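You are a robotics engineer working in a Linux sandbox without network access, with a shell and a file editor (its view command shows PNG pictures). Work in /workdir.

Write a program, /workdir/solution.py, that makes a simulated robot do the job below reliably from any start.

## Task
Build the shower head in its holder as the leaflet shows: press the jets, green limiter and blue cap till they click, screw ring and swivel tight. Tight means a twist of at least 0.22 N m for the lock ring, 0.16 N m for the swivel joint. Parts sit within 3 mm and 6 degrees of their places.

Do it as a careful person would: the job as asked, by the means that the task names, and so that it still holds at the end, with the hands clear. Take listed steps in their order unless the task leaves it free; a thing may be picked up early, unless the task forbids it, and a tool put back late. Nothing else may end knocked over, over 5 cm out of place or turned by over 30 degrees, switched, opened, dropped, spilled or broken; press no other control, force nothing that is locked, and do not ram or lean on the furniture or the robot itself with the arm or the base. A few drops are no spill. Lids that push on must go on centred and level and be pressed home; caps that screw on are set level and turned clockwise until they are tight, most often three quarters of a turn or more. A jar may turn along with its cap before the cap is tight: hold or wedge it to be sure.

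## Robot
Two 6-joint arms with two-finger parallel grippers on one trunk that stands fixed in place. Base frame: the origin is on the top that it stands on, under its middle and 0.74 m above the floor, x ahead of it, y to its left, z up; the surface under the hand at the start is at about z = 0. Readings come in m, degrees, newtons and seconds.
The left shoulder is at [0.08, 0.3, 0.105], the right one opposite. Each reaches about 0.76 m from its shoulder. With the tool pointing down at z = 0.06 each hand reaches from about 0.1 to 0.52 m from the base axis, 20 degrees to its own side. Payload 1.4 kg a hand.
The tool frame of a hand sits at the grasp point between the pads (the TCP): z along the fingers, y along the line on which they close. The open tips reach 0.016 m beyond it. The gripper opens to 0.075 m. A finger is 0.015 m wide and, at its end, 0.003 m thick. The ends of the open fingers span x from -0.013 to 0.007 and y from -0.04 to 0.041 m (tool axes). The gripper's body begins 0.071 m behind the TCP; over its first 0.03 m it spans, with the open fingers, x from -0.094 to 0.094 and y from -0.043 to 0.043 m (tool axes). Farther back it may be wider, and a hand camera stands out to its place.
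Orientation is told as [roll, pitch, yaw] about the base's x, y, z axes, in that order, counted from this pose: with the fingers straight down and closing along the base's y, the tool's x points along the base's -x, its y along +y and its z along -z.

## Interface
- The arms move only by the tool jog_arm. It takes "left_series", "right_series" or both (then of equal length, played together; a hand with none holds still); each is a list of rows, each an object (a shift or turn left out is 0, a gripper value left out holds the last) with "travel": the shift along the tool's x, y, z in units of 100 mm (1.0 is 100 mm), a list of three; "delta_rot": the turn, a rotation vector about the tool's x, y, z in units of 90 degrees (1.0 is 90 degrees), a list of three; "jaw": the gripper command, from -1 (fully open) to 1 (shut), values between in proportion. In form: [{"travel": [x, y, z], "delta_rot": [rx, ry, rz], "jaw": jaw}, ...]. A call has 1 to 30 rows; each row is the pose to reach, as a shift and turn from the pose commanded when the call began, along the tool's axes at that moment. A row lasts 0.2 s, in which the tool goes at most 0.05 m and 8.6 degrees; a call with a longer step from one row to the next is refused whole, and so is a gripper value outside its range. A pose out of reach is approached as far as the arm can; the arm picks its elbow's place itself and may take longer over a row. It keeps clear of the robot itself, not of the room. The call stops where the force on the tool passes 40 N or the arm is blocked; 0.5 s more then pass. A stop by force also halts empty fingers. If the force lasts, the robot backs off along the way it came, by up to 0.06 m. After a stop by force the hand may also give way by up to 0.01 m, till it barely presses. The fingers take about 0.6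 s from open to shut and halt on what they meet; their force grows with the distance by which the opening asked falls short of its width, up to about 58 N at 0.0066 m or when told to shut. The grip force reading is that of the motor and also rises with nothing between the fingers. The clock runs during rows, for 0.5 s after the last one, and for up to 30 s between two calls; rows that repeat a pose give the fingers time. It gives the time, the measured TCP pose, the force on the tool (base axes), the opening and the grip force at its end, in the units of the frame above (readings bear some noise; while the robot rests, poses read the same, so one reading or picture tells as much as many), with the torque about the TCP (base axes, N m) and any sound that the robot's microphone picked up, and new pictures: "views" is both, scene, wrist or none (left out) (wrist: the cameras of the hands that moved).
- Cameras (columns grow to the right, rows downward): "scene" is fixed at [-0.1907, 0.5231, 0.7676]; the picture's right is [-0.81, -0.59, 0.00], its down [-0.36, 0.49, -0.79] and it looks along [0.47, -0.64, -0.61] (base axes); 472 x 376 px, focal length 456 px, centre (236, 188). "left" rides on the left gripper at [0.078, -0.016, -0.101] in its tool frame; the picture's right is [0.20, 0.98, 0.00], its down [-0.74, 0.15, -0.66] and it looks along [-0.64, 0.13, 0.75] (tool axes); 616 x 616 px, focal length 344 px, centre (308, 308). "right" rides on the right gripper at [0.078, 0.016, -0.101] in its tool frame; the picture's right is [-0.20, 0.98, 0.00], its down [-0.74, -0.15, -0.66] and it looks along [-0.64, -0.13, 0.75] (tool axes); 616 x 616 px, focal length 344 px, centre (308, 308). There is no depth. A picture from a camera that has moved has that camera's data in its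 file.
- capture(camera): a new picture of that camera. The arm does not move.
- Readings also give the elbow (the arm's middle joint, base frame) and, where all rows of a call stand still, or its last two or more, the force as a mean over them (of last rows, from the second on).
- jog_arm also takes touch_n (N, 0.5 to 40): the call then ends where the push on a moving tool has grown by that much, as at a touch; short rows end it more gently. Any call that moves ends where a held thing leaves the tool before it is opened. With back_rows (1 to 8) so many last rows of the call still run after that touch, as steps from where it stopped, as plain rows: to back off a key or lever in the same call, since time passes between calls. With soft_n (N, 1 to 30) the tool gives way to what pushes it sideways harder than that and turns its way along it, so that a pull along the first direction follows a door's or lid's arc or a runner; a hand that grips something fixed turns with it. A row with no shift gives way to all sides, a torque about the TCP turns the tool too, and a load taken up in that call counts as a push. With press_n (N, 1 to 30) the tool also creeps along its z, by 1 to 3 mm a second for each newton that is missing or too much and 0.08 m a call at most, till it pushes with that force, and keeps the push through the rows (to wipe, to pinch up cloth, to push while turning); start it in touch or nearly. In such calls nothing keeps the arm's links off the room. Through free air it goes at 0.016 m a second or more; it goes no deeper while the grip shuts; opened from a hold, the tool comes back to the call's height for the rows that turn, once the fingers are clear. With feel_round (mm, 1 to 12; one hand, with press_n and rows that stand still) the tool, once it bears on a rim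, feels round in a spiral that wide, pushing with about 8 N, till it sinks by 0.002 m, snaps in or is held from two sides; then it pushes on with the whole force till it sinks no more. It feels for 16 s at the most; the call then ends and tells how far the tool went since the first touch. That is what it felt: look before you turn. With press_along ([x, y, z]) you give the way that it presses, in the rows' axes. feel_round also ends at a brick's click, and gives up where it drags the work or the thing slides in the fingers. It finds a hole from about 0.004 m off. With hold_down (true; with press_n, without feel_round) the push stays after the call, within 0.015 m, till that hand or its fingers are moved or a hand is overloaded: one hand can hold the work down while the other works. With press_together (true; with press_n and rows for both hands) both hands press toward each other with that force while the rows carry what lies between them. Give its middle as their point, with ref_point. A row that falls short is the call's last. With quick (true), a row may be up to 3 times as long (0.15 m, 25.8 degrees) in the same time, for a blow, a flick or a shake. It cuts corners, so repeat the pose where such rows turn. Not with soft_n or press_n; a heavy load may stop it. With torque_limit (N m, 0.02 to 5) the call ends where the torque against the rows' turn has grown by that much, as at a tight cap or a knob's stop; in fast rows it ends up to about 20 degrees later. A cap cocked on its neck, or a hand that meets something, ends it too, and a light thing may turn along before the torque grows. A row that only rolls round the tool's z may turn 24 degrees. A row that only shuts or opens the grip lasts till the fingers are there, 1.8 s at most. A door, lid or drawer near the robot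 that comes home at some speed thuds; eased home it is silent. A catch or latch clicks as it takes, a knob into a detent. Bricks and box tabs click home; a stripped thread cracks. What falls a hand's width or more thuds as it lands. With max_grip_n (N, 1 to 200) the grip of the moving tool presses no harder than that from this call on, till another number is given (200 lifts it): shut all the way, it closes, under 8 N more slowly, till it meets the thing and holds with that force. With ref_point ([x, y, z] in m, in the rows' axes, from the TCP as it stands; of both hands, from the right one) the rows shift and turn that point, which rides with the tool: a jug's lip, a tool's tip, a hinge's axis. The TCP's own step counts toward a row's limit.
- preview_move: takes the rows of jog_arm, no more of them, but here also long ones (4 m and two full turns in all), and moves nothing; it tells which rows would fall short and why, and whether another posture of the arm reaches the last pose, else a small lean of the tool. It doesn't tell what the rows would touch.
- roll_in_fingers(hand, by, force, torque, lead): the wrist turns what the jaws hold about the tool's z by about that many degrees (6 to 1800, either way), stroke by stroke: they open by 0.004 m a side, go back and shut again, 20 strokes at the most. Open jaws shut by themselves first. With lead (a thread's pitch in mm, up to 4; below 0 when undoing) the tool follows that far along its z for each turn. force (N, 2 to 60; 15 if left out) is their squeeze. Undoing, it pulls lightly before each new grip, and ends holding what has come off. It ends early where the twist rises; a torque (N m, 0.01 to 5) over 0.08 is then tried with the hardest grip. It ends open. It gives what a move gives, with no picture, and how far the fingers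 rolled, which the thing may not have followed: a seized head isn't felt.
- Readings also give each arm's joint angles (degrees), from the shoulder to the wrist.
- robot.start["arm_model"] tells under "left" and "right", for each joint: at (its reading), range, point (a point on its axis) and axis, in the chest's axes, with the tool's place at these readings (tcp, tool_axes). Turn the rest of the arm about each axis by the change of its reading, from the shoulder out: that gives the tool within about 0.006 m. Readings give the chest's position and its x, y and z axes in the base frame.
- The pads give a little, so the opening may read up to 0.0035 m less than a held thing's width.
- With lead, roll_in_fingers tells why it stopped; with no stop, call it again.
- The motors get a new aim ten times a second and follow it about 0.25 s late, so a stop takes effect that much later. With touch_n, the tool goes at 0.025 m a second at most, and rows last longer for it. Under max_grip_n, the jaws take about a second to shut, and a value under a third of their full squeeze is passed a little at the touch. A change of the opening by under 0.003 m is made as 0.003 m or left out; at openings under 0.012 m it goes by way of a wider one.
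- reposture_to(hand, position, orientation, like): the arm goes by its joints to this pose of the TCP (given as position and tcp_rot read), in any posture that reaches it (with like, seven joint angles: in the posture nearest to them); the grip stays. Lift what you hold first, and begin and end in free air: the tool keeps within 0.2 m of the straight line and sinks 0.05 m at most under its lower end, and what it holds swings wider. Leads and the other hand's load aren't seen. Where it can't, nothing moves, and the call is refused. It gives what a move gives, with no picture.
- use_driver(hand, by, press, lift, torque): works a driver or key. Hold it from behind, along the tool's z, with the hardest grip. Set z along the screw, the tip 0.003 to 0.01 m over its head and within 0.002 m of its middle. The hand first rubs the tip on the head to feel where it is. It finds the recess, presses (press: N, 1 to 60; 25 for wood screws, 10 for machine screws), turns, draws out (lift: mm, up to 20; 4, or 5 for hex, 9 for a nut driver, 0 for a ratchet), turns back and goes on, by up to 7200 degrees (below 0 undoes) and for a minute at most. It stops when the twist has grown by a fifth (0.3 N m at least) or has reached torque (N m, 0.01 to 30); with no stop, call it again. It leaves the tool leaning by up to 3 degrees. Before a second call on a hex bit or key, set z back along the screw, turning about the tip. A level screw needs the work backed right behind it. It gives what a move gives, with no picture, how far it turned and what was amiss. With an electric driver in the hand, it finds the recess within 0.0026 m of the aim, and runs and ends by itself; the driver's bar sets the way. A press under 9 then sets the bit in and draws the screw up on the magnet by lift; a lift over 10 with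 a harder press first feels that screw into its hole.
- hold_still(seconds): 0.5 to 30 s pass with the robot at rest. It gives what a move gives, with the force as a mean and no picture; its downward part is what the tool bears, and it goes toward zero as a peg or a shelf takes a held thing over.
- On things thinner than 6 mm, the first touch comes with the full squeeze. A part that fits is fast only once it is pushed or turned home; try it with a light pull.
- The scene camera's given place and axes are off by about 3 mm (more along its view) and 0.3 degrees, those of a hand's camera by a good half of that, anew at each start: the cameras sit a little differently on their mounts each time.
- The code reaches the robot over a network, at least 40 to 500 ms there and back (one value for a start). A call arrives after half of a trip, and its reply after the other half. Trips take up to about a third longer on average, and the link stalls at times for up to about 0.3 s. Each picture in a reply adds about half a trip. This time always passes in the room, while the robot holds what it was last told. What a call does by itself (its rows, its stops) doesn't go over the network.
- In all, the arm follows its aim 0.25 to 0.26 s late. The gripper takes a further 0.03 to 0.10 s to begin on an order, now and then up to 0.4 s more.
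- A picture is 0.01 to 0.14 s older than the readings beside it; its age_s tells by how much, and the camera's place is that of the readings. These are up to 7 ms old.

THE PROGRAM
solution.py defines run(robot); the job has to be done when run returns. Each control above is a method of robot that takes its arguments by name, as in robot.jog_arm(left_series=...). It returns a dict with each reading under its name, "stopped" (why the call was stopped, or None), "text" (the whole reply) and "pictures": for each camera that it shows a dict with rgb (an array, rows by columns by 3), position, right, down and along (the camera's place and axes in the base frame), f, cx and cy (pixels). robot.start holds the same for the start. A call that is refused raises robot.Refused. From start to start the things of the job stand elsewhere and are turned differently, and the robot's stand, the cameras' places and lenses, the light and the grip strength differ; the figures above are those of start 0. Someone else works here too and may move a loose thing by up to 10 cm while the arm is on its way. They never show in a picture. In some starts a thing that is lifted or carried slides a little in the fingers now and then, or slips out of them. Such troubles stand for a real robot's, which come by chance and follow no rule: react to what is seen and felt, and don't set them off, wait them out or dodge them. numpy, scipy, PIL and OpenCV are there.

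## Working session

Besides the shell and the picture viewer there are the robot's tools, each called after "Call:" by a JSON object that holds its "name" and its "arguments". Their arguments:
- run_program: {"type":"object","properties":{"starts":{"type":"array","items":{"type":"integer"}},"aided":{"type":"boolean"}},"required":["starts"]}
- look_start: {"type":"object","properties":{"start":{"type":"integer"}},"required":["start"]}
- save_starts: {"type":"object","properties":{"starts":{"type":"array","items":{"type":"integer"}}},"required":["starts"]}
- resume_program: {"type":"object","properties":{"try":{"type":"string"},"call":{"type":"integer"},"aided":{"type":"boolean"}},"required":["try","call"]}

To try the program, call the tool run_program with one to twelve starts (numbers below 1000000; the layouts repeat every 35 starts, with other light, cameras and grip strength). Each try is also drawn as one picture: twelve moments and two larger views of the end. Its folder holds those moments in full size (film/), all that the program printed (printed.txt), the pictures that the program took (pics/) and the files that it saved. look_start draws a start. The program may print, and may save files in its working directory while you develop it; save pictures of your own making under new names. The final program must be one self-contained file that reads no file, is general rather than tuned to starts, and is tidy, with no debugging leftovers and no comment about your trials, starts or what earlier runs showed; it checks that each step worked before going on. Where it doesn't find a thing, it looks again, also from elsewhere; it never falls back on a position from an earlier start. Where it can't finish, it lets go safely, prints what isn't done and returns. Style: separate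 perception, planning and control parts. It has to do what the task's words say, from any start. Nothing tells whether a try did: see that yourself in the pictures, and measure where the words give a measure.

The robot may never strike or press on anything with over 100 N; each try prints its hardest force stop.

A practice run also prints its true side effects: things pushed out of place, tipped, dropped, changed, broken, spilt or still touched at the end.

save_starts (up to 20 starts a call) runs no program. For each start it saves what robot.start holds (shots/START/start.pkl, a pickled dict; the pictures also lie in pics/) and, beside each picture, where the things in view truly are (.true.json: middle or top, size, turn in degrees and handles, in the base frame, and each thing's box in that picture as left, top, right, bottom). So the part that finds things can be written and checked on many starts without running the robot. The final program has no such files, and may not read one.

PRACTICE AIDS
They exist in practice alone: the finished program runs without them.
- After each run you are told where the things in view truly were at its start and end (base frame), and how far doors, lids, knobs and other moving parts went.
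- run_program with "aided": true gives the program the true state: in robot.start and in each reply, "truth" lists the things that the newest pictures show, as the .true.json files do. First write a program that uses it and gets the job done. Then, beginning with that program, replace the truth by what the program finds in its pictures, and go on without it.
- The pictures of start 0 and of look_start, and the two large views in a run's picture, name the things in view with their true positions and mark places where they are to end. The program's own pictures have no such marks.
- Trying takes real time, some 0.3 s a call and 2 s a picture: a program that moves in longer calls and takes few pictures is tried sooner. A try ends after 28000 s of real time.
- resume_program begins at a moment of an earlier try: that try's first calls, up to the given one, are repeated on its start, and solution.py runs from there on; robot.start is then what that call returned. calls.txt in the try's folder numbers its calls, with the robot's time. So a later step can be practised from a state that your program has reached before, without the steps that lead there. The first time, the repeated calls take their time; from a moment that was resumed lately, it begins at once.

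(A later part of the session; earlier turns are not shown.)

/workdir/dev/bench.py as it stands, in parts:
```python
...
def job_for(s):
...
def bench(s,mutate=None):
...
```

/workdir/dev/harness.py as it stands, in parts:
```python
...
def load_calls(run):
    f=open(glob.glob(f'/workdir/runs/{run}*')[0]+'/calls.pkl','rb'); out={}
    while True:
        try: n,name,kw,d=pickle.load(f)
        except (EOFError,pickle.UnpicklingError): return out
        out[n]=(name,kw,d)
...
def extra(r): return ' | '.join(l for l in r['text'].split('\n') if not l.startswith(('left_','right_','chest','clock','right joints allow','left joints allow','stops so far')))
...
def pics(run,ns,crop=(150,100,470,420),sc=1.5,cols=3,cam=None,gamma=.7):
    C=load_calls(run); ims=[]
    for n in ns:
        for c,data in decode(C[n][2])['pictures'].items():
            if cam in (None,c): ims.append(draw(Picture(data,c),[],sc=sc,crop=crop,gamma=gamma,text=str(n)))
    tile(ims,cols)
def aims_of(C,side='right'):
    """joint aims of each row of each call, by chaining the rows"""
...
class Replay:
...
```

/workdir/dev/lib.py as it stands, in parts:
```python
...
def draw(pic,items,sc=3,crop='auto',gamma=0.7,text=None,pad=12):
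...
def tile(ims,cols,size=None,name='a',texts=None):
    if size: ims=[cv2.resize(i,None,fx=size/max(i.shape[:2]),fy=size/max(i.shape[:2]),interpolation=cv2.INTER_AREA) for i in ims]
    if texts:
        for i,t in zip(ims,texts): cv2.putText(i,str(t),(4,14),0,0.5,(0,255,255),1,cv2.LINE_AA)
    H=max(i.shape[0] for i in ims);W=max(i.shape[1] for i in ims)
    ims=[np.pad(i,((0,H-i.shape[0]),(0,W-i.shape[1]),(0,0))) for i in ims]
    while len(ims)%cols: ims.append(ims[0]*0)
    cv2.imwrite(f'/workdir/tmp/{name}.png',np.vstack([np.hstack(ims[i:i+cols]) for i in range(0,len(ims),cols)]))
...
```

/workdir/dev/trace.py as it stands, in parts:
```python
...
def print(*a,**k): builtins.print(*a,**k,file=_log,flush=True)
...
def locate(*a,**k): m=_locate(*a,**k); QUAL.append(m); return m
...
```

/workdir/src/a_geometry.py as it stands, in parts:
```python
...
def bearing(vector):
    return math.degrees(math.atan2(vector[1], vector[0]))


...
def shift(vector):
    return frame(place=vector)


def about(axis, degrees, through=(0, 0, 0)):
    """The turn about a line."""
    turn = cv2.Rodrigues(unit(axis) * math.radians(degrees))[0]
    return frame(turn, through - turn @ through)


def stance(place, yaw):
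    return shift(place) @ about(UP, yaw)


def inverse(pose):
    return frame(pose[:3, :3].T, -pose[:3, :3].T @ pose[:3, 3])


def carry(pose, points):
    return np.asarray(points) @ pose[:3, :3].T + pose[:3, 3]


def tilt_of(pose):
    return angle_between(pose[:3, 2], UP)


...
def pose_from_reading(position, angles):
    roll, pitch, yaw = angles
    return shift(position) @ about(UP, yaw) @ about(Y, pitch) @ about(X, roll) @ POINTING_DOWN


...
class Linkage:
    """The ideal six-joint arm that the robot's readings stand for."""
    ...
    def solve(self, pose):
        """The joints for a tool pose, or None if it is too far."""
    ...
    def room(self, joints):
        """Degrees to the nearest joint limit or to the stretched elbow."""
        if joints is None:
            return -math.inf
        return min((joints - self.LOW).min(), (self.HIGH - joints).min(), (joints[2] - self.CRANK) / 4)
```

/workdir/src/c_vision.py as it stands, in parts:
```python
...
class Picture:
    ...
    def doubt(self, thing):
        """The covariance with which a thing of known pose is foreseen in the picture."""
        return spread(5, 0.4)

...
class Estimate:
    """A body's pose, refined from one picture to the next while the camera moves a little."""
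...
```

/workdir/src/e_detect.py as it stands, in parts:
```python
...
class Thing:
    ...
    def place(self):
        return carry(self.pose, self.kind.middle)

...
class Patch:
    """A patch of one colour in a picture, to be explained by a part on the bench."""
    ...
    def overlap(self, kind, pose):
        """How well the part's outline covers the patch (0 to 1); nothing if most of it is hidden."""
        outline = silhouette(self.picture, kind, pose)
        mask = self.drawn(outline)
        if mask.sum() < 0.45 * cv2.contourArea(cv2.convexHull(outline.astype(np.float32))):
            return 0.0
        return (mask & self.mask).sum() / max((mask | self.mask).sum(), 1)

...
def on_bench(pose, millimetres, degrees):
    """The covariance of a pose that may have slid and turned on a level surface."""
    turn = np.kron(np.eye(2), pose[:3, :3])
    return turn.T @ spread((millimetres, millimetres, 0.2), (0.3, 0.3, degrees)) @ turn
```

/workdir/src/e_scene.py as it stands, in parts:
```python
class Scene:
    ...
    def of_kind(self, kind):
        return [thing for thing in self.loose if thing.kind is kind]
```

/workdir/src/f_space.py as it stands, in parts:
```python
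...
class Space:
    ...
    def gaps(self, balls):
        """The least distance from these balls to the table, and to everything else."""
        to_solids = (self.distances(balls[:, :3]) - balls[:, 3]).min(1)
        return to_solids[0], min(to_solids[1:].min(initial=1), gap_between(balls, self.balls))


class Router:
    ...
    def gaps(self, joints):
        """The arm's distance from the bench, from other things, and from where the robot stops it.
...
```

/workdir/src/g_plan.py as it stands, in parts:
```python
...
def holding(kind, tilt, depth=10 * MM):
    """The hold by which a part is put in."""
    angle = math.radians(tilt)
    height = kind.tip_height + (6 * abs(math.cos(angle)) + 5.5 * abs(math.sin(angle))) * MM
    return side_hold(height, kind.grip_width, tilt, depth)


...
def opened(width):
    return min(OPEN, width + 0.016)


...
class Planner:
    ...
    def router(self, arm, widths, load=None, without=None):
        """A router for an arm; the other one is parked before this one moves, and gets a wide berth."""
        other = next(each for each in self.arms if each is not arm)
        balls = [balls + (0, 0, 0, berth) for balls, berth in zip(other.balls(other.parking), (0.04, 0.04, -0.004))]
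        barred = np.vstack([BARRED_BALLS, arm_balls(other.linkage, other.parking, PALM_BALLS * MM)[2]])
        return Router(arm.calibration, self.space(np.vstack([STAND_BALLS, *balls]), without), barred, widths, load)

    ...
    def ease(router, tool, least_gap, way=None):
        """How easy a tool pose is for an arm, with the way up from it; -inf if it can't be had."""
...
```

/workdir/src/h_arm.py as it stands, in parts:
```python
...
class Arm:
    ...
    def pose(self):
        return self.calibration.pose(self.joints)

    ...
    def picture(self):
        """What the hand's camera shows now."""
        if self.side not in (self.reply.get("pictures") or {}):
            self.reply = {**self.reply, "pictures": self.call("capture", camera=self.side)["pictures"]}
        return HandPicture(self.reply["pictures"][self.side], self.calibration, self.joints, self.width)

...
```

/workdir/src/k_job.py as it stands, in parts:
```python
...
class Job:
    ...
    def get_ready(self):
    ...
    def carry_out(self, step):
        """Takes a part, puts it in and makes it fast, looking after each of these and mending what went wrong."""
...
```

```bash
cd /workdir && export OMP_NUM_THREADS=1 && cat dev/lib.py | head -60; cat src/a_geometry.py | sed -n 110,203p; sed -n 370,400p runs/043_start11/calls.txt | cut -c1-100; python3 -c "
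exec(open('dev/harness.py').read())
pics('043_start11',[374,375,376,377,380,381],crop=(0,0,616,616),sc=.7)"
```

```text
"""dev loader: executes the source files into one namespace"""
import glob,pickle,sys,os,time,json
for _f in sorted(glob.glob('/workdir/src/*.py')): exec(compile(open(_f).read(),_f,'exec'))
np.set_printoptions(suppress=True,linewidth=200,precision=2)
def draw(pic,items,sc=3,crop='auto',gamma=0.7,text=None,pad=12):
    im=cv2.resize((255*pic.rgb[:,:,::-1]**gamma).astype(np.uint8),None,fx=sc,fy=sc,interpolation=cv2.INTER_CUBIC); U=[]
    for it in items:
        t=Trace(pic,*it)
        if not t.count: continue
        off,cl=t.offsets(2); U.append(t.pixels)
        for uv,o,c in zip(t.pixels,off,cl):
            cv2.circle(im,tuple(np.rint(((uv+.5)*sc-.5)*4).astype(int)),5,(0,255,0) if abs(o)<.7 and c>.3 else (0,0,255),-1,cv2.LINE_AA,2)
    if isinstance(crop,str) and U:
        u=np.vstack(U); lo=np.maximum(u.min(0)-pad,0)*sc; hi=(u.max(0)+pad)*sc; im=im[int(lo[1]):int(hi[1]),int(lo[0]):int(hi[0])]
    elif crop is not None and not isinstance(crop,str): im=im[int(crop[1]*sc):int(crop[3]*sc),int(crop[0]*sc):int(crop[2]*sc)]
    im=np.ascontiguousarray(im[::-1,::-1] if pic.size[0]==616 else im)
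    if text: cv2.putText(im,text,(4,18),0,0.6,(0,255,255),2)
    return im
def tile(ims,cols,size=None,name='a',texts=None):
    if size: ims=[cv2.resize(i,None,fx=size/max(i.shape[:2]),fy=size/max(i.shape[:2]),interpolation=cv2.INTER_AREA) for i in ims]
    if texts:
        for i,t in zip(ims,texts): cv2.putText(i,str(t),(4,14),0,0.5,(0,255,255),1,cv2.LINE_AA)
    H=max(i.shape[0] for i in ims);W=max(i.shape[1] for i in ims)
    ims=[np.pad(i,((0,H-i.shape[0]),(0,W-i.shape[1]),(0,0))) for i in ims]
    while len(ims)%cols: ims.append(ims[0]*0)
    cv2.imwrite(f'/workdir/tmp/{name}.png',np.vstack([np.hstack(ims[i:i+cols]) for i in range(0,len(ims),cols)]))
def bundle(make,dims,free,obs,rounds=4,reach=2.5,dsd=1.0):
    """obs: list of (picture, pose, prior, screens); dims in mm"""
    dims=dict(dims); poses=[o[1] for o in obs]
    for it in range(rounds):
        body=make(dims); pert=[make({**dims,k:dims[k]+1e-4}) for k in free]; D=[]
        for (pic,T0,Pr,scr),T in zip(obs,poses):
            t=Trace(pic,body,T,scr); off,cl=t.offsets(reach); J=t.jacobian(); eye=inverse(T)[:3,3]; n=len(body.outline(eye).points); cols=[]
            for b in pert:
                P=b.outline(eye).points
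                cols.append(((P[t.index]-t.own)*J[:,:3]).sum(1)/1e-4 if len(P)==n else np.zeros(t.count))
            D.append((off,cl,J,np.stack(cols,1),Pr,untwist(inverse(T0)@T)))
        xs=[np.zeros(6) for _ in obs]; d=np.zeros(len(free))
        for s in np.geomspace(reach*.7,.45,7):
            A=np.eye(len(free))/dsd**2; g=np.zeros(len(free)); keep=[]
            for (off,cl,J,Jd,Pr,e),x in zip(D,xs):
                r=off-J@x-Jd@d; w=cl/(1+(r/s)**2)**2
                Hi=np.linalg.inv(J.T@(J*w[:,None])+Pr); B=J.T@(Jd*w[:,None]); gp=J.T@(w*off)-Pr@e
                A+=Jd.T@(Jd*w[:,None])-B.T@Hi@B; g+=Jd.T@(w*off)-B.T@Hi@gp; keep.append((Hi,B,gp))
            d=np.linalg.solve(A,g); xs=[Hi@(gp-B@d) for Hi,B,gp in keep]
        for k,dd in zip(free,d): dims[k]=float(dims[k]+dd)
        poses=[T@twist(x) for T,x in zip(poses,xs)]
    return dims,poses,dict(zip(free,np.sqrt(np.diag(np.linalg.inv(A))).round(2).tolist()))
def plot(series,W=520,H=270,title='',x=None):
    im=np.full((H,W,3),255,np.uint8); lo=min(np.min(s) for s in series); hi=max(np.max(s) for s in series)+1e-9
    step=10**math.floor(math.log10((hi-lo)/2.5)); step*=5 if (hi-lo)/step>20 else 2 if (hi-lo)/step>10 else 1
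    Y_=lambda v:int(H-8-(v-lo)/(hi-lo)*(H-24))
    for v in np.arange(math.ceil(lo/step)*step,hi,step): cv2.line(im,(0,Y_(v)),(W,Y_(v)),(215,215,215)); cv2.putText(im,f'{v:.3g}',(0,Y_(v)),0,.35,(0,0,0),1,cv2.LINE_AA)
    for s,c in zip(series,[(200,0,0),(0,0,220),(0,150,0),(0,140,220),(150,0,150),(0,0,0)]):
        xs=np.arange(len(s)) if x is None else np.array(x); pts=[(int(30+(W-35)*(a-xs.min())/(np.ptp(xs)+1e-9)),Y_(v)) for a,v in zip(xs,s)]
        cv2.polylines(im,[np.array(pts)],False,c,1,cv2.LINE_AA)
        for p in pts: cv2.circle(im,p,1,c,-1)
    cv2.putText(im,title,(W//2,12),0,.45,(0,0,0),1,cv2.LINE_AA); return im

POINTING_DOWN = frame(np.diag([-1.0, 1.0, -1.0]))


def hand_turn(yaw, lean):
    """Fingers down, then leant forward about the line on which they close."""
    return about(UP, yaw) @ about(Y, -lean) @ POINTING_DOWN


def pose_from_reading(position, angles):
    roll, pitch, yaw = angles
    return shift(position) @ about(UP, yaw) @ about(Y, pitch) @ about(X, roll) @ POINTING_DOWN


def reading_from_pose(pose):
    turn = (pose @ POINTING_DOWN)[:3, :3]
    angles = math.atan2(turn[2, 1], turn[2, 2]), -math.asin(np.clip(turn[2, 0], -1, 1)), bearing(turn[:, 0])
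    return pose[:3, 3].tolist(), [math.degrees(angles[0]), math.degrees(angles[1]), angles[2]]


class Linkage:
    """The ideal six-joint arm that the robot's readings stand for."""

    LOW = np.array([-120.0, -88, 2, -88, 2, -118])
    HIGH = np.array([120.0, 118, 175, 88, 178, 118])
    SHOULDER, UPPER, FORE, CRANK, WRIST, HAND, ASIDE = 0.02, 0.264, 0.2523, 13.76, 0.0764, 0.1639, 0.044

    def __init__(self, side):
        self.side, self.sign = side, 1 if side == "right" else -1
        self.root = np.array([0.06, -0.3 * self.sign, 0.105])

    def chain(self, joints):
        """A point on each joint's axis, the axes, and the tool's pose."""
        swing, upper, fore, wrist, tilt, roll = np.radians(joints)
        out = np.array([math.cos(swing), self.sign * math.sin(swing), 0])
        across = np.array([-out[1], out[0], 0])

        def along(angle):
            return out * math.sin(angle) + UP * math.cos(angle)

        pitch = upper + fore + wrist
        shoulder = self.root + self.SHOULDER * out
        elbow = shoulder + self.UPPER * along(upper)
        knuckle = elbow + self.FORE * along(upper + fore - math.radians(self.CRANK))
        centre = knuckle + self.WRIST * along(pitch)
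        hinge = along(pitch + math.pi / 2)
        tilt, roll = self.sign * (tilt - math.pi / 2), self.sign * roll
        z = along(pitch) * math.cos(tilt) - across * math.sin(tilt)
        side = across * math.cos(tilt) + along(pitch) * math.sin(tilt)
        x = hinge * math.cos(roll) + side * math.sin(roll)
        y = side * math.cos(roll) - hinge * math.sin(roll)
        points = np.array([self.root, shoulder, elbow, knuckle, centre, centre])
        axes = np.array([self.sign * UP, across, across, across, self.sign * hinge, self.sign * z])
        return points, axes, frame(np.array([x, y, z]).T, centre + self.HAND * z + self.ASIDE * x)

    def pose(self, joints):
        return self.chain(joints)[2]

    def wrist_reach(self, joints):
        """How far out from the stand's axis the wrist is."""
        slopes = np.sin(np.radians(np.cumsum(joints[1:4]) - (0, self.CRANK, 0)))
        return self.SHOULDER + slopes @ (self.UPPER, self.FORE, self.WRIST)

    def jacobian(self, joints, point):
        """How a point of the hand shifts and turns for a radian of each joint."""
        points, axes, _ = self.chain(joints)
        return np.hstack([np.cross(axes, point - points), axes]).T

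    def solve(self, pose):
        """The joints for a tool pose, or None if it is too far."""
        x, y, z = pose[:3, :3].T
        centre = pose[:3, 3] - self.HAND * z - self.ASIDE * x - self.root
        swing = math.atan2(centre[1], centre[0])
        out = np.array([math.cos(swing), math.sin(swing), 0])
        tilt = math.asin(min(1, max(-1, z[0] * out[1] - z[1] * out[0])))
        pitch = math.atan2(z @ out, z[2]) % math.tau
        hinge = out * math.cos(pitch) - UP * math.sin(pitch)
        roll = math.atan2(-(y @ hinge), x @ hinge)
        far = centre @ out - self.SHOULDER - self.WRIST * math.sin(pitch)
        high = centre[2] - self.WRIST * math.cos(pitch)
        cosine = (far ** 2 + high ** 2 - self.UPPER ** 2 - self.FORE ** 2) / (2 * self.UPPER * self.FORE)
        if abs(cosine) > 1:
            return None
        bend = math.acos(cosine)
        upper = math.atan2(far, high) - math.atan2(self.FORE * math.sin(bend), self.UPPER + self.FORE * cosine)
        fore = bend + math.radians(self.CRANK)
        return np.degrees([self.sign * swing, upper, fore, pitch - upper - fore,
                           math.pi / 2 + self.sign * tilt, self.sign * roll])

    def room(self, joints):
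        """Degrees to the nearest joint limit or to the stretched elbow."""
        if joints is None:
            return -math.inf
        return min((joints - self.LOW).min(), (self.HIGH - joints).min(), (joints[2] - self.CRANK) / 4)
370 1001.6 s jog_arm
371 1002.8 s jog_arm
372 1005.0 s jog_arm
373 1005.3 s capture
374 1008.3 s jog_arm
375 1012.8 s jog_arm
376 1015.4 s jog_arm
377 1016.9 s jog_arm
378 1019.4 s jog_arm
379 1020.1 s capture
380 1023.1 s jog_arm
381 1025.3 s jog_arm
382 1027.9 s jog_arm
383 1029.3 s jog_arm
384 1031.7 s jog_arm
385 1033.1 s jog_arm
386 1035.5 s jog_arm
387 1036.9 s jog_arm
388 1039.3 s jog_arm
389 1040.3 s capture
390 1042.8 s jog_arm
391 1045.2 s jog_arm
392 1047.8 s jog_arm
393 1049.2 s jog_arm
394 1051.2 s jog_arm
395 1052.7 s jog_arm
396 1055.0 s jog_arm
397 1056.5 s jog_arm
398 1059.3 s jog_arm
399 1062.2 s jog_arm
400 1064.6 s jog_arm
```

View /workdir/tmp/a.png

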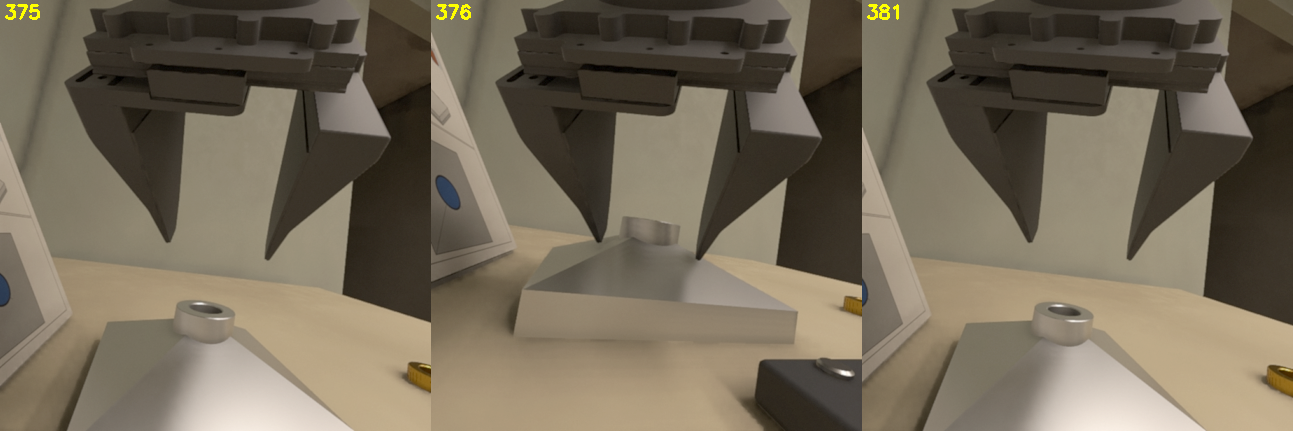

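```bash
cd /workdir && cat dev/bench.py; cat src/d_calibration.py; grep -vE "sight_mark|  load|  turn" runs/043_start34/log.txt | cut -c1-170 | sed -n 28,80p
```

```text
"""offline planner check from the true layouts: bench.py LAYOUTS [moves]"""
exec(open('/workdir/dev/harness.py').read())
class Fake:
    class Refused(Exception): pass
    def __init__(s,start): s.start=pickle.load(open(f'/workdir/shots/{start}/start.pkl','rb'))
def job_for(s):
    job=Job(Fake(s)); T=all_truth(s); S=job.scene
    H=[t for t in T if t['name']=='shower face plate'][0]; L=[t for t in T if t['name']=='leaflet'][0]
    S.settle(stance((*H['centre'][:2],0),H['yaw']+90),stance((*L['centre'][:2],0),L['yaw']+90))
    for t in T:
        k=KIND.get(t['name'])
        if k: S.loose.append(Thing(k,stance((*t['centre'][:2],0),t['yaw'])@k.rests[1 if k is SWIVEL else 0],20))
    for h in job.hands: h.calibration.views=[0]*5; h.joints=DRAWN_IN
    for h in job.hands: h.parking=h.joints=job.planner.parking(h)
    job.hands.sort(key=lambda hand: length(S.holder[:3,3]-hand.linkage.root)-0.03*hand.linkage.sign)
    job.builder=job.active=job.hands[0]
    return job
def hp(job,p): return '('+' '.join(f'{x:.0f}' for x in carry(inverse(job.scene.holder),p)[:2]*1e3)+')'
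def play(job,step):
    S,P=job.scene,job.planner; out=''
    for relays in range(5):
        grasp,rest=job.plan(step,relays==0)
        if grasp is None:
            th=S.of_kind(step.kind)[0]; h=P.haul(th)
            if not h: raise Trouble('no haul after '+out)
            out+=f'H{h.arm.side[0]}{180-tilt_of(h.tool):.0f}/{h.ease:.0f}{(h.way[:2]*1e3).round()} '; th.pose=shift(h.way)@th.pose; continue
        job.active=grasp.arm; th=grasp.thing
        out+=f"{grasp.arm.side[0]}{grasp.hold.tilt:.0f}{'e'*int(grasp.hold.width==th.kind.height)}/{grasp.ease:.0f}"
        S.forget(th)
        if rest is None: return out
        pose=P.set_down(grasp.arm,th,grasp.hold,rest,step)
        if pose is None: raise Trouble('no spot')
        out+=f'>{tilt_of(rest):.0f} '; S.loose.append(Thing(th.kind,th.kind.settled(pose),20))
    raise Trouble('loops')
def bench(s,mutate=None):
    job=job_for(s); S=job.scene; line_=[]; bad=[]
    if mutate: mutate(job)
    for step in STEPS:
        if S.of_kind(step.kind):
            t0=time.time(); where=' '.join(hp(job,t.place)+(f'/{tilt_of(t.pose):.0f}@{bearing(t.pose[:,2]):.0f}' if not t.upright else '') for t in S.of_kind(step.kind))
            try: line_.append(play(job,step))
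            except Trouble as e: line_.append('FAIL'); bad.append(f'{step.kind.name} {where} {e}'[:110]); [S.forget(t) for t in S.of_kind(step.kind)[:1]]
            if time.time()-t0>12: line_[-1]+=f'[{time.time()-t0:.0f}s]'
        S.built.append(Thing(step.kind,S.holder@shift(step.spot+UP*step.home)))
    return line_,bad
if __name__=='__main__':
    for s in eval(sys.argv[1]):
        l,b=bench(s); print(s,' | '.join(l),*['\n     '+x for x in b],flush=True)
# =============================================================================
# Perception: where a hand and its camera truly are
# =============================================================================

def measure_mount(side, picture, width, told):
    """The camera's pose in the tool's frame, from where it shows the fingers."""
    match = fit_edges(picture, fingers_body(side, width), inverse(told), spread(2, 0.17), (14, 10, 6, 4, 2.5, 2))
    return inverse(match.pose) if match.quality > 0.5 else told


class HandPicture(Picture):
    """A picture of a hand's camera, whose pose follows the arm's calibration."""

    PALM = np.array([(-94, -60, -67), (-94, 60, -67), (8, 60, -67), (8, -60, -67), (20, -60, -130), (20, 60, -130)])

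    def __init__(self, data, calibration, joints, width):
        super().__init__(data, calibration.linkage.side)
        self.calibration, self.joints, self.width = calibration, joints, width
        fingers = [[finger_point(self.camera, width, finger, *point) for point in piece]
                   for finger in (1, -1) for piece in FINGER_PIECES]
        mask = np.zeros(self.covered.shape, np.uint8)
        for points in (*fingers, self.PALM):
            fill_hull(mask, self.pixels(carry(inverse(calibration.mount), np.array(points) * MM)))
        self.covered = cv2.dilate(mask, np.ones((5, 5), np.uint8)) > 0

    @property
    def pose(self):
        return self.calibration.camera(self.joints)

    def doubt(self, thing):
        return self.calibration.doubt(self.joints, thing)


class Calibration:
    """Learns from views of the holder how an arm differs from its readings.

    The values are the joints' zero errors, their sag, and errors of the arm's stand and of its tool.
    """

    USUAL = np.radians(np.r_[np.zeros(6), 0.3, 0.0, 0.35, np.zeros(12)])
    SPREAD = np.r_[np.radians([1, 1.2, 1.2, 3.5, 3.5, 3.5, 0.25, 0.4, 0.3]),
                   0.02, 0.02, 0.007, np.radians([0.7, 1, 3]), 0.002, 0.002, 0.002, np.radians([0.25, 0.25, 0.25])]
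    VIEW_ERROR = spread(0.4, 0.15)

    def __init__(self, linkage, mount):
        self.linkage, self.mount = linkage, mount
        self.views = []
        self.adopt(self.USUAL, np.diag(self.SPREAD ** 2))

    def adopt(self, values, covariance):
        self.values, self.covariance = values, covariance
        self.stand = shift(self.linkage.root) @ twist(values[9:15]) @ shift(-self.linkage.root)
        self.tool = twist(values[15:21])

    @staticmethod
    def loads(joints):
        """The weight that bears on each joint, in units of its own."""
        upper, fore, wrist = np.sin(np.radians(np.cumsum(joints[1:4]) - (0, Linkage.CRANK, 0)))
        loads = np.zeros((6, 3))
        loads[1:4] = np.diag([upper + 0.6 * fore + 0.15 * wrist, 0.6 * fore + 0.15 * wrist, wrist])
        return loads

    def errors(self, joints):
        return np.degrees(self.values[:6] + self.loads(joints) @ self.values[6:9])

    def pose(self, joints):
        """The tool's true pose."""
        return self.stand @ self.linkage.pose(joints + self.errors(joints)) @ self.tool

    def camera(self, joints):
        return self.pose(joints) @ self.mount

    def solve(self, pose):
        """The joint readings at which the tool truly has this pose."""
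        true = self.linkage.solve(inverse(self.stand) @ pose @ inverse(self.tool))
        return None if true is None else true - self.errors(true - np.degrees(self.values[:6]))

    def slopes(self, joints, thing):
        """How a thing seen from these joints seems to move, in its own frame, with each value."""
        points, axes, _ = self.linkage.chain(joints + self.errors(joints))
        tool = self.pose(joints)

        def turns(points, axes):
            return np.hstack([np.cross(axes, thing[:3, 3] - points) @ thing[:3, :3], axes @ thing[:3, :3]]).T

        def shifts(axes):
            return np.hstack([axes @ thing[:3, :3], np.zeros((3, 3))]).T

        of_joints = turns(carry(self.stand, points), axes @ self.stand[:3, :3].T)
        return np.hstack([of_joints, of_joints @ self.loads(joints), shifts(np.eye(3)),
                          turns(self.linkage.root, np.eye(3)), shifts(tool[:3, :3].T),
                          turns(tool[:3, 3], tool[:3, :3].T)])

    def doubt(self, joints, thing):
        """The covariance with which a thing of known pose is foreseen in the picture."""
        slopes = self.slopes(joints, thing)
        return slopes @ self.covariance @ slopes.T + self.VIEW_ERROR

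    def learn(self, joints, match, thing):
        weight = match.information @ np.linalg.inv(np.eye(6) + self.VIEW_ERROR @ match.information)
        self.views.append((joints, match.pose, thing, weight))
        for _ in range(3 if len(self.views) < 8 else 1):
            total = np.diag(self.SPREAD ** -2.0)
            pull = total @ (self.USUAL - self.values)
            for joints, seen, thing, weight in self.views:
                miss = untwist(inverse(thing) @ self.camera(joints) @ seen)
                slopes = self.slopes(joints, thing)
                trust = 1 if len(self.views) < 6 or seen is match.pose else 1 / math.sqrt(1 + miss @ weight @ miss / 20)
                total += trust * slopes.T @ weight @ slopes
                pull -= trust * slopes.T @ weight @ miss
            self.adopt(self.values + np.linalg.solve(total, pull), np.linalg.inv(total))
#111 put_down (70 170 0) now jet(70 171 10)44/0 T(70 170 10)/0
#111 plan jet (70 171 10) tilt0 0 by left tilt -10 w 22 ease 37.4 direct
#117 close_on (-3.8 0.0 29.9) ax(10.0 -0.0) q0.93/60 w 0.0204
#120 line_up yaw 128 stroke 0 ease 15.2
#128 enter (0.2 -0.1 -1.9) (-0.5 0.1 -2.5) (0.0 -0.3 -1.5) (1.0 -0.2 -0.6) (0.2 0.6 -1.3) (0.2 0.7 -1.6) (-0.8 -0.1 -6.0)
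#132 push True F [-1.5, -0.1, 16.4] (-4.3 -0.5 -4.5)
#136 in_place jet True fast True h 0.0 q0.81/42 T(34 -35 23)/0
#136 plan spreader (31 286 7) tilt0 0 by left tilt 0 w 32 ease 24.9 relay to 0 [3s]
#144 close_on (0.5 0.0 21.0) ax(0.6 -0.0) q0.69/186 w 0.0307
#150 put_down (10 260 0) now spr(10 261 7)87/0 T(10 260 7)/0
#150 plan spreader (10 261 7) tilt0 0 by left tilt 30 w 32 ease 33.5 direct
#155 close_on (6.7 -0.0 22.5) ax(-28.4 0.0) q0.66/186 w 0.0301
#158 line_up yaw -1 stroke 0 ease 15.8
#160 enter (-0.3 0.1 -8.4)
#166 in_place spreader True fast True h 0.8 q0.72/155 T(-1 -1 41)/0
#166 plan shell (34 -176 24) tilt0 0 by left tilt 56 w 38 ease 23.6 relay to 0
#175 close_on (38.1 -0.0 36.2) ax(-47.4 0.0) q0.66/245 w 0.0344
#181 put_down (10 260 0) now she(7 260 24)10/0 T(7 258 24)/0
#181 plan shell (7 260 24) tilt0 0 by left tilt 30 w 38 ease 34.4 direct
#187 close_on (23.1 0.0 49.3) ax(-28.3 -0.0) q0.72/282 w 0.0343
#190 line_up yaw 28 stroke 0 ease 16.9
#192 enter (-1.8 0.2 -11.2)
#197 in_place shell True fast True h 1.1 q0.75/217 T(0 -0 44)/0
#197 haul lock ring (-94 -226 5) by right lean 55 ease 37 way (-200 -120 5)
#213 drag loc(-192 -125 7)56/0 T(-194 -124 6)/0
#213 plan lock ring (-192 -125 7) tilt0 0 by right tilt 38 w 36 ease 29.1 direct
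#219 close_on (8.0 -0.0 20.5) ax(-35.5 0.0) q0.78/108 w 0.0349
#222 line_up yaw 21 stroke 40 ease 18.3
#224 enter (-0.3 0.2 -13.1)
#230 in_place lock ring True fast False h 5.0 q0.94/88 T(0 -1 79)/0
#233 come_down tilt 38 stroke 40 q0.87/87 mark (0.8 0.2 -0.4)
#422 in_place lock ring True fast True h -0.0 q0.84/63 T(0 -1 74)/0
#422 plan limiter (125 -112 8) tilt0 0 by left tilt 30 w 17 ease 38.2 direct
#429 close_on (8.8 0.0 24.7) ax(-28.7 -0.0) q0.80/69 w 0.0162
#432 line_up yaw -2 stroke 0 ease 23.2
#434 enter (1.5 -0.7 -5.2)
#438 push True F [-1.7, 1.4, 16.7] (-1.9 0.3 -4.5)
#442 in_place limiter True fast True h 0.8 q0.94/55 T(0 -1 96)/0
#442 plan swivel (-186 -6 15) tilt0 92 by right tilt -54 w 30 ease 25.4 relay to 0
#444 hover_over REPLAN
#444 plan swivel (-185 -16 15) tilt0 92 by right tilt -54 w 30 ease 25.2 relay to 0
#454 close_on (-36.9 -0.0 39.8) ax(46.3 0.0) q0.68/167 w 0.0293
#460 put_down (10 260 0) now swi(7 262 28)31/0 T(7 261 27)/0
#460 plan swivel (7 262 28) tilt0 0 by left tilt 38 w 30 ease 42.6 direct
#467 close_on (29.6 -0.0 48.2) ax(-34.7 0.0) q0.62/214 w 0.0291
#470 line_up yaw 18 stroke 40 ease 26.5
#472 enter (-0.7 -0.6 -12.1)
#478 in_place swivel True fast False h 5.5 q0.77/196 T(0 -2 116)/0
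#482 come_down tilt 30 stroke 50 q0.71/198 mark (-0.5 -0.5 0.3)
#668 in_place swivel True fast True h 0.6 q0.79/196 T(0 -1 111)/0
#668 plan filter (-180 248 11) tilt0 0 by left tilt 30 w 15 ease 36.8 direct
#674 close_on (10.1 -0.0 28.2) ax(-29.0 0.0) q0.82/78 w 0.0141
#677 line_up yaw -2 stroke 0 ease 19.6
```

```bash
cd /workdir && export OMP_NUM_THREADS=1 && cat > tmp/skew.py <<'E'
import sys; sys.argv=['x']
src=open('/workdir/dev/bench.py').read().replace("if __name__=='__main__':","if 0:"); exec(src)
job=job_for(11); S,P=job.scene,job.planner
for kind,pick in ((JET,lambda t:t.place[0]>.65),(SHELL,lambda t:True),(RING,lambda t:True)):
  th=[t for t in S.of_kind(kind) if pick(t)][0]
  for arm in job.hands:
    for skew in (0,-8,8,-15,15,-22,22,-30,30):
        w=kind.grip_width
        R=P.router(arm,(w,opened(w)),without=th); best=(-1e9,)
        for yaw in range(-70,71,8):
            for lean in range(20,80,4):
                for up in (0,.002,.004,.007):
                    h=holding(kind,lean)
                    base=stance(th.place*(1,1,0),bearing(th.place-arm.linkage.root)+yaw)
                    c=UP*carry(inverse(h.pose),UP*.01)[2]
                    tool=shift(UP*up)@base@about(X,skew,c)@inverse(h.pose)
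                    j=arm.calibration.solve(tool)
                    if arm.linkage.room(j)<1.5: continue
                    e=P.ease(R,tool,2*MM)
                    if e>best[0]: best=(round(e,1),yaw,lean,up,j.round(),(R.gaps(j)*1e3).round(1))
        print(kind.name,arm.side,skew,*best)
E
python3 tmp/skew.py
```

```text
jet right 0 7.5 18 56 0.004 [ 22.  75.  22.  29.  72. -12.] [  4.    4.7 143.5]
jet right -8 15.6 26 56 0.007 [ 22.  72.  26.  27.  70. -24.] [  4.8  16.2 146.8]
jet right 8 -1000000000.0
jet right -15 17.3 26 52 0.004 [ 24.  74.  21.  31.  77. -28.] [  9.8  14.1 141.4]
jet right 15 -1000000000.0
jet right -22 19.7 26 52 0.007 [ 26.  67.  38.  20.  82. -33.] [ 10.7  13.7 154.8]
jet right 22 16.1 -6 52 0.007 [22. 73. 25. 27. 78. 19.] [ 12.6   2.7 146.3]
jet right -30 20.4 34 52 0.007 [ 25.  62.  48.  11.  79. -43.] [  8.3  10.5 165.6]
jet right 30 17.9 -6 52 0.007 [20. 71. 31. 21. 72. 25.] [ 10.3   4.3 152.6]
jet left 0 -1000000000.0
jet left -8 -1000000000.0
jet left 8 14.6 -30 56 0.007 [ 21.  75.  21.  31.  66. -27.] [  4.8  10.6 144. ]
jet left -15 -1000000000.0
jet left 15 16.3 -30 56 0.007 [ 22.  66.  39.  19.  71. -31.] [  2.9   8.6 159.1]
jet left -22 -1000000000.0
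jet left 22 18.4 -30 52 0.007 [ 24.  66.  39.  20.  78. -36.] [ 10.7  11.3 157.9]
jet left -30 14.4 2 52 0.007 [19. 74. 24. 26. 68. 22.] [ 10.3   4.3 148.2]
jet left 30 20.2 -38 52 0.007 [ 24.  62.  49.  11.  75. -46.] [  8.3  10.3 168. ]
shell right 0 -1000000000.0
shell right -8 -1000000000.0
shell right 8 -1000000000.0
shell right -15 -1000000000.0
shell right 15 -1000000000.0
shell right -22 -1000000000.0
shell right 22 -1000000000.0
shell right -30 -1000000000.0
shell right 30 -1000000000.0
shell left 0 -1000000000.0
shell left -8 -1000000000.0
shell left 8 -1000000000.0
shell left -15 -1000000000.0
shell left 15 -1000000000.0
shell left -22 -1000000000.0
shell left 22 -1000000000.0
shell left -30 -1000000000.0
shell left 30 -1000000000.0
lock ring right 0 -1000000000.0
lock ring right -8 17.3 10 52 0.007 [ 15.  75.  20.  32.  87. -12.] [  6.7  28.7 149.4]
lock ring right 8 16.8 -6 52 0.004 [14. 75. 21. 31. 89. 10.] [  4.8  36.2 150.8]
lock ring right -15 17.5 10 52 0.007 [ 17.  71.  30.  25.  92. -17.] [  4.6  23.5 155.5]
lock ring right 15 18.7 -14 56 0.007 [15. 64. 46. 12. 93. 20.] [  3.   22.2 171.4]
lock ring right -22 17.3 18 52 0.007 [ 17.  66.  41.  17.  90. -27.] [  1.7  27.1 164.9]
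lock ring right 22 18.5 -14 56 0.007 [13. 63. 50.  8. 88. 25.] [  1.7  22.4 175.9]
lock ring right -30 -1000000000.0
lock ring right 30 -1000000000.0
lock ring left 0 -1000000000.0
lock ring left -8 -1000000000.0
lock ring left 8 -1000000000.0
lock ring left -15 -1000000000.0
lock ring left 15 -1000000000.0
lock ring left -22 -1000000000.0
lock ring left 22 -1000000000.0
lock ring left -30 -1000000000.0
lock ring left 30 -1000000000.0
```

```bash
cd /workdir && export OMP_NUM_THREADS=1 && python3 -c "
exec(open('dev/harness.py').read())
C=load_calls('043_start11')
for n in list(range(194,229))+list(range(361,374)):
    name,kw,d=C[n]; side='right' if n<300 else 'left'
    if name=='jog_arm' and side+'_series' in kw:
        P=pose_from_reading(d[side+'_position'],d[side+'_tcp_rot'])
        print(n,len(kw[side+'_series']),(carry(P,TIPS)*1e3).round(1),d[side+'_contact_force'],list(d['pictures']))
pics('043_start11',[195,196,197,203,204,205,206,207,208],crop=(100,100,516,516),sc=1)"
```

```text
195 6 [720.3 -85.2  78. ] [-6.1, -1.1, 0.0] ['right']
196 5 [732.3 -80.7  38.8] [-0.1, 0.5, 0.1] []
197 9 [738.7 -80.6  32.8] [0.5, 0.2, 0.4] []
198 9 [741.3 -78.5  33. ] [1.1, 0.3, 0.6] []
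199 9 [743.1 -76.8  38.2] [-1.2, -0.4, 0.2] []
200 9 [742.9 -76.1  37.9] [0.6, 0.7, 0.2] []
201 22 [581.2 -86.9   6. ] [2.6, -0.3, -0.1] []
202 2 [581.7 -87.8   5.6] [1.5, 0.1, 0.2] []
203 7 [576.9 -90.2  47. ] [-1.9, -0.5, -1.0] []
205 14 [700.9 -85.   73.9] [-1.0, -0.7, 0.2] ['right']
206 5 [715.2 -78.1  35.5] [-6.7, -2.8, -0.2] []
207 9 [720.9 -78.6  33.5] [3.1, 1.1, -0.1] []
208 9 [722.5 -75.9  33.4] [8.2, 3.2, 0.6] []
209 9 [722.5 -75.6  32.2] [-2.8, -1.0, -0.4] []
210 9 [723.3 -74.6  34.5] [0.5, 0.6, 0.6] []
211 9 [724.6 -73.3  33.3] [7.6, 2.1, 0.6] []
212 9 [722.2 -73.5  33.2] [4.3, 1.2, 0.2] []
213 9 [724.9 -73.4  46.2] [2.8, 0.5, 0.2] []
214 2 [724.3 -73.6  37.1] [3.2, 1.0, -0.5] []
215 2 [723.9 -73.6  33.5] [3.6, 0.4, 0.9] []
216 23 [ 598.  -150.3    9.9] [2.9, 1.9, 1.6] []
217 2 [ 597.7 -150.4    9.7] [-0.3, 0.3, -0.3] []
218 7 [ 592.8 -152.    49.9] [-2.0, 0.9, -1.1] []
220 14 [698.4 -94.4  70.3] [-1.9, -0.2, -0.2] ['right']
221 5 [711.8 -82.6  31.1] [-3.2, -1.6, 0.3] []
222 9 [717.1 -81.7  26.3] [1.5, -0.5, 0.6] []
223 9 [718.9 -80.2  26.3] [1.4, 0.0, 0.3] []
224 9 [720.4 -77.5  29.6] [4.5, 0.0, 0.9] []
225 22 [ 593.1 -153.6    4.9] [4.0, 1.6, 0.4] []
226 2 [ 593.1 -153.4    4.5] [1.0, 0.3, 0.6] []
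227 7 [ 588.5 -155.2   46.4] [0.5, 0.7, -1.2] []
361 2 [561.    2.  127.1] [-3.6, 1.0, -2.3] ['left']
363 14 [764.5  87.  123.4] [1.8, -0.4, 0.8] ['left']
364 5 [774.   82.9  85.1] [-7.0, 2.0, 0.2] []
365 9 [778.4  77.4  78.2] [0.5, 0.3, 1.1] []
366 9 [778.6  78.4  73.8] [1.5, -0.2, 0.7] []
367 9 [779.2  79.   77.8] [-0.1, 0.5, -0.3] []
368 2 [779.5  78.7  78.3] [0.3, 1.1, 1.1] []
369 2 [779.8  78.7  76.8] [-0.4, 0.9, 0.8] []
370 23 [701.9  96.1  51. ] [3.3, -2.0, 0.6] []
371 2 [702.1  95.8  51.8] [1.8, -1.3, 0.6] []
372 7 [681.3 100.4  97.8] [3.7, -0.7, -1.0] []
```

View /workdir/tmp/a.png

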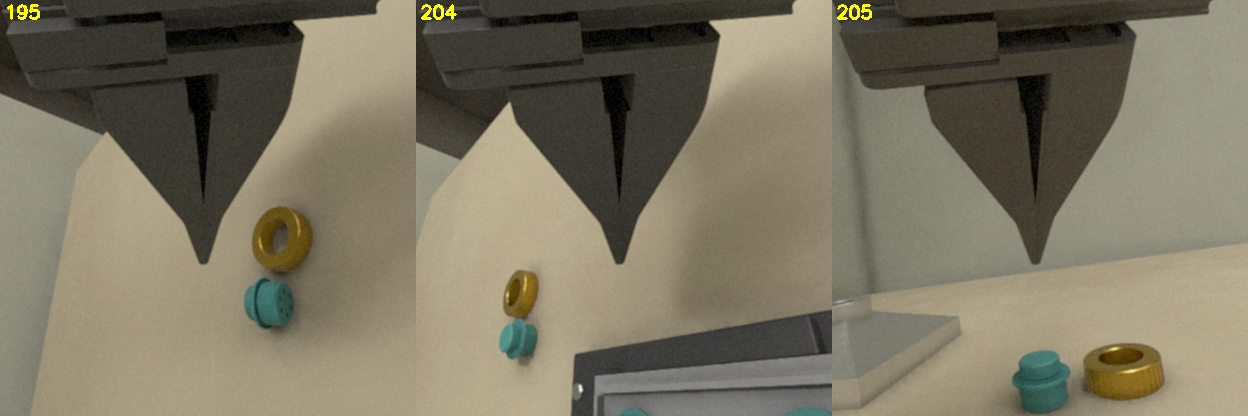

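```bash
cd /workdir && export OMP_NUM_THREADS=1 && cat > tmp/r11.py <<'E'
exec(open('/workdir/dev/harness.py').read())
ims=[]
_ex=Patch.explain
def ex(s,choices,screens):
    r=_ex(s,choices,screens)
    if r and r.kind is JET and r.place[0]>.66 and 118<R.n<182:
        out=[]
        for k,rest in choices:
            t=_ex(s,[(k,rest)],screens)
            if t:
                m=locate(s.picture,k.body,t.pose,on_bench(t.pose,1,2),screens); out.append(f'{tilt_of(rest):.0f}: ov{s.overlap(k,t.pose):.2f} q{m.quality:.2f}/{m.count} m{t.merit:.0f}')
        print(R.n,s.picture.camera,f'{tilt_of(r.pose):.0f}',s.area,f'{s.whole:.2f}',out)
        if not r.upright: ims.append(draw(s.picture,[(JET.body,inverse(s.picture.pose)@r.pose)],sc=4,pad=25,text=str(R.n)))
    return r
Patch.explain=ex
_rf=Estimate.refine
def rf(s,p,*a,**k):
    before=s.pose; r=_rf(s,p,*a,**k)
    if s.body is SHELL_BODY and R.n>373:
        print(R.n,'shell',s.match.quality,s.match.count,(p.pose[:3,3]*1e3).round(),((p.pose@s.match.pose-before)[:3,3]*1e3).round(1),np.sqrt(s.doubt.diagonal())*1e3)
        ims.append(draw(p,[(SHELL_BODY,s.match.pose)],sc=1.3,text=str(R.n)))
    return r
Estimate.refine=rf
R=Replay('043_start11',377); job=Job(R)
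try:
    job.get_ready()
    while 1: job.carry_out(job.to_do[0]); job.to_do.pop(0)
except Stop: pass
tile(ims,3,size=420)
E
time python3 tmp/r11.py
```

```text
Trying again: the jet has been moved.
Trying again: a pose is out of the right arm's reach.
Trying again: a pose is out of the left arm's reach.
Trying again: a pose is out of the right arm's reach.
Trying again: a pose is out of the left arm's reach.
121 right 0 2144 1.00 ['0: ov0.94 q0.85/83 m37', '104: ov0.91 q0.50/86 m21', '58: ov0.90 q0.61/64 m25', '180: ov0.91 q0.48/81 m20']
137 scene 104 59 1.00 ['104: ov0.70 q0.78/82 m4']
138 right 0 3087 1.00 ['0: ov0.94 q0.88/89 m46', '104: ov0.86 q0.31/85 m14', '58: ov0.83 q0.34/83 m16']
150 right 0 842 0.75 ['0: ov0.85 q0.87/85 m16', '104: ov0.77 q0.32/80 m5', '58: ov0.74 q0.34/86 m6', '180: ov0.82 q0.43/86 m8']
151 right 0 2094 1.00 ['0: ov0.94 q0.87/88 m37', '104: ov0.92 q0.48/86 m19', '58: ov0.90 q0.56/67 m23', '180: ov0.90 q0.46/79 m21']
162 right 0 213 0.90 ['0: ov0.79 q0.87/89 m9', '104: ov0.80 q0.75/89 m8', '58: ov0.79 q0.69/87 m7', '180: ov0.76 q0.85/89 m9']
164 left 58 2000 1.00 ['0: ov0.92 q0.50/87 m21', '104: ov0.93 q0.53/86 m24', '58: ov0.92 q0.71/65 m28', '180: ov0.91 q0.53/79 m22']
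181 scene 58 61 1.00 ['104: ov0.70 q0.85/90 m5', '58: ov0.71 q0.88/85 m5']
Trying again: the jet couldn't be brought to hand.
375 shell 0.6272505770658006 243 [592. 132.  91.] [ 3.5 -0.4  1.2] [0.26 0.07 0.07 1.31 1.42 2.06]
376 shell 0.02315436608356862 277 [611. 127.  67.] [0.4 0.5 1.1] [1.03 1.   1.   4.56 4.59 4.82]
Trying again: the shell isn't where it was seen.
real	2m10.023s
user	2m8.614s
sys	0m1.913s
```

View /workdir/tmp/a.png

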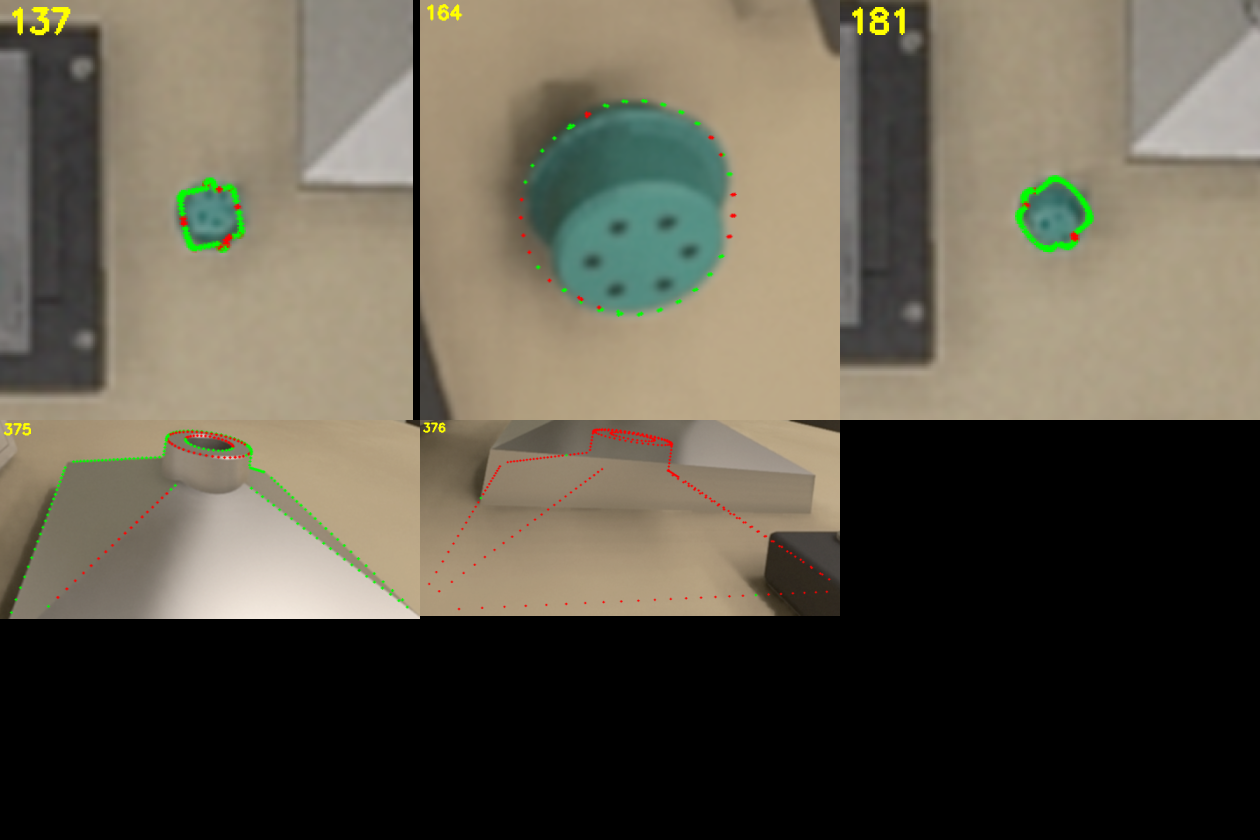

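```bash
cd /workdir && export OMP_NUM_THREADS=1 && python3 -c "
exec(open('dev/harness.py').read())
C=load_calls('043_start11'); A=aims_of(C,'left'); L=Linkage('left')
for n in list(range(373,384)):
    name,kw,d=C[n]; side='left'
    if name=='jog_arm' and side+'_series' in kw:
        P=pose_from_reading(d[side+'_position'],d[side+'_tcp_rot'])
        print(n,len(kw[side+'_series']),'pos',(P[:3,3]*1e3).round(1),d['left_tcp_rot'],'q',np.delete(d['left_joint angles'],2),'ik',L.solve(P),'aim',A[n][-1],'fk',(L.pose(np.delete(d['left_joint angles'],2))[:3,3]*1e3).round(1),d['left_contact_force'],[(np.array(p['position'])*1e3).round() for p in d['pictures'].values()],[p.get('age_s') for p in d['pictures'].values()],extra(d))
"
```

```text
375 17 pos [712.2  98.9 117.9] [0.4, -60.3, -24.6] q [15.6 59.3 36.3 24.3 82.6 -4.4] ik [15.66 59.33 36.27 24.37 82.64 -4.45] aim [15.34 60.37 35.02 25.32 82.86 -3.52] fk [712.5  99.4 118.2] [-5.0, 0.7, -0.4] [array([589., 135., 101.])] [0.031] 
376 6 pos [730.8  93.5  97.7] [0.1, -61.7, -24.6] q [15.5 67.7 25.7 25.1 82.2 -4.3] ik [15.55 67.86 25.35 25.39 82.14 -4.32] aim [15.34 69.31 25.08 26.32 81.91 -3.52] fk [731.2  94.2  97.8] [-6.8, 2.1, 0.3] [array([608., 130.,  78.])] [0.042] 
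378 8 pos [571.   66.2 176.4] [-1.2, -43.0, -23.6] q [24.3 39.9 46.7 50.4 89.3  0.6] ik [24.34 39.84 46.76 50.39 89.31  0.54] aim [24.51 39.62 46.82 49.32 89.74  1.44] fk [571.3  66.4 176.2] [3.7, -1.0, 2.0] [array([449., 103., 198.])] [0.047] 
381 7 pos [712.1  96.3 119.7] [-0.1, -60.7, -24.3] q [15.8 59.3 36.2 24.1 82.4 -4.2] ik [15.82 59.17 36.46 23.95 82.51 -4.17] aim [15.5  60.32 34.99 24.23 81.97 -4.24] fk [712.2  96.2 119.7] [-8.0, 1.5, -1.4] [array([590., 133., 102.])] [0.054] 
382 6 pos [726.1  92.9  77.7] [-0.6, -59.6, -23.8] q [15.7 67.6 29.  24.2 82.4 -4.1] ik [15.76 67.26 29.54 23.88 82.48 -4.09] aim [15.46 69.02 25.87 25.57 81.92 -3.42] fk [726.4  93.4  76.8] [-2.6, 0.0, -0.9] [array([603., 130.,  62.])] [0.047] 
383 2 pos [727.1  93.  103.5] [-0.3, -61.2, -24.1] q [15.7 67.2 25.  26.9 82.2 -4.1] ik [15.7  67.17 24.99 26.92 82.35 -4.07] aim [15.46 69.89 23.35 28.37 81.92 -3.42] fk [727.   92.6 103.2] [-5.4, 1.5, -0.8] [] [] 
```

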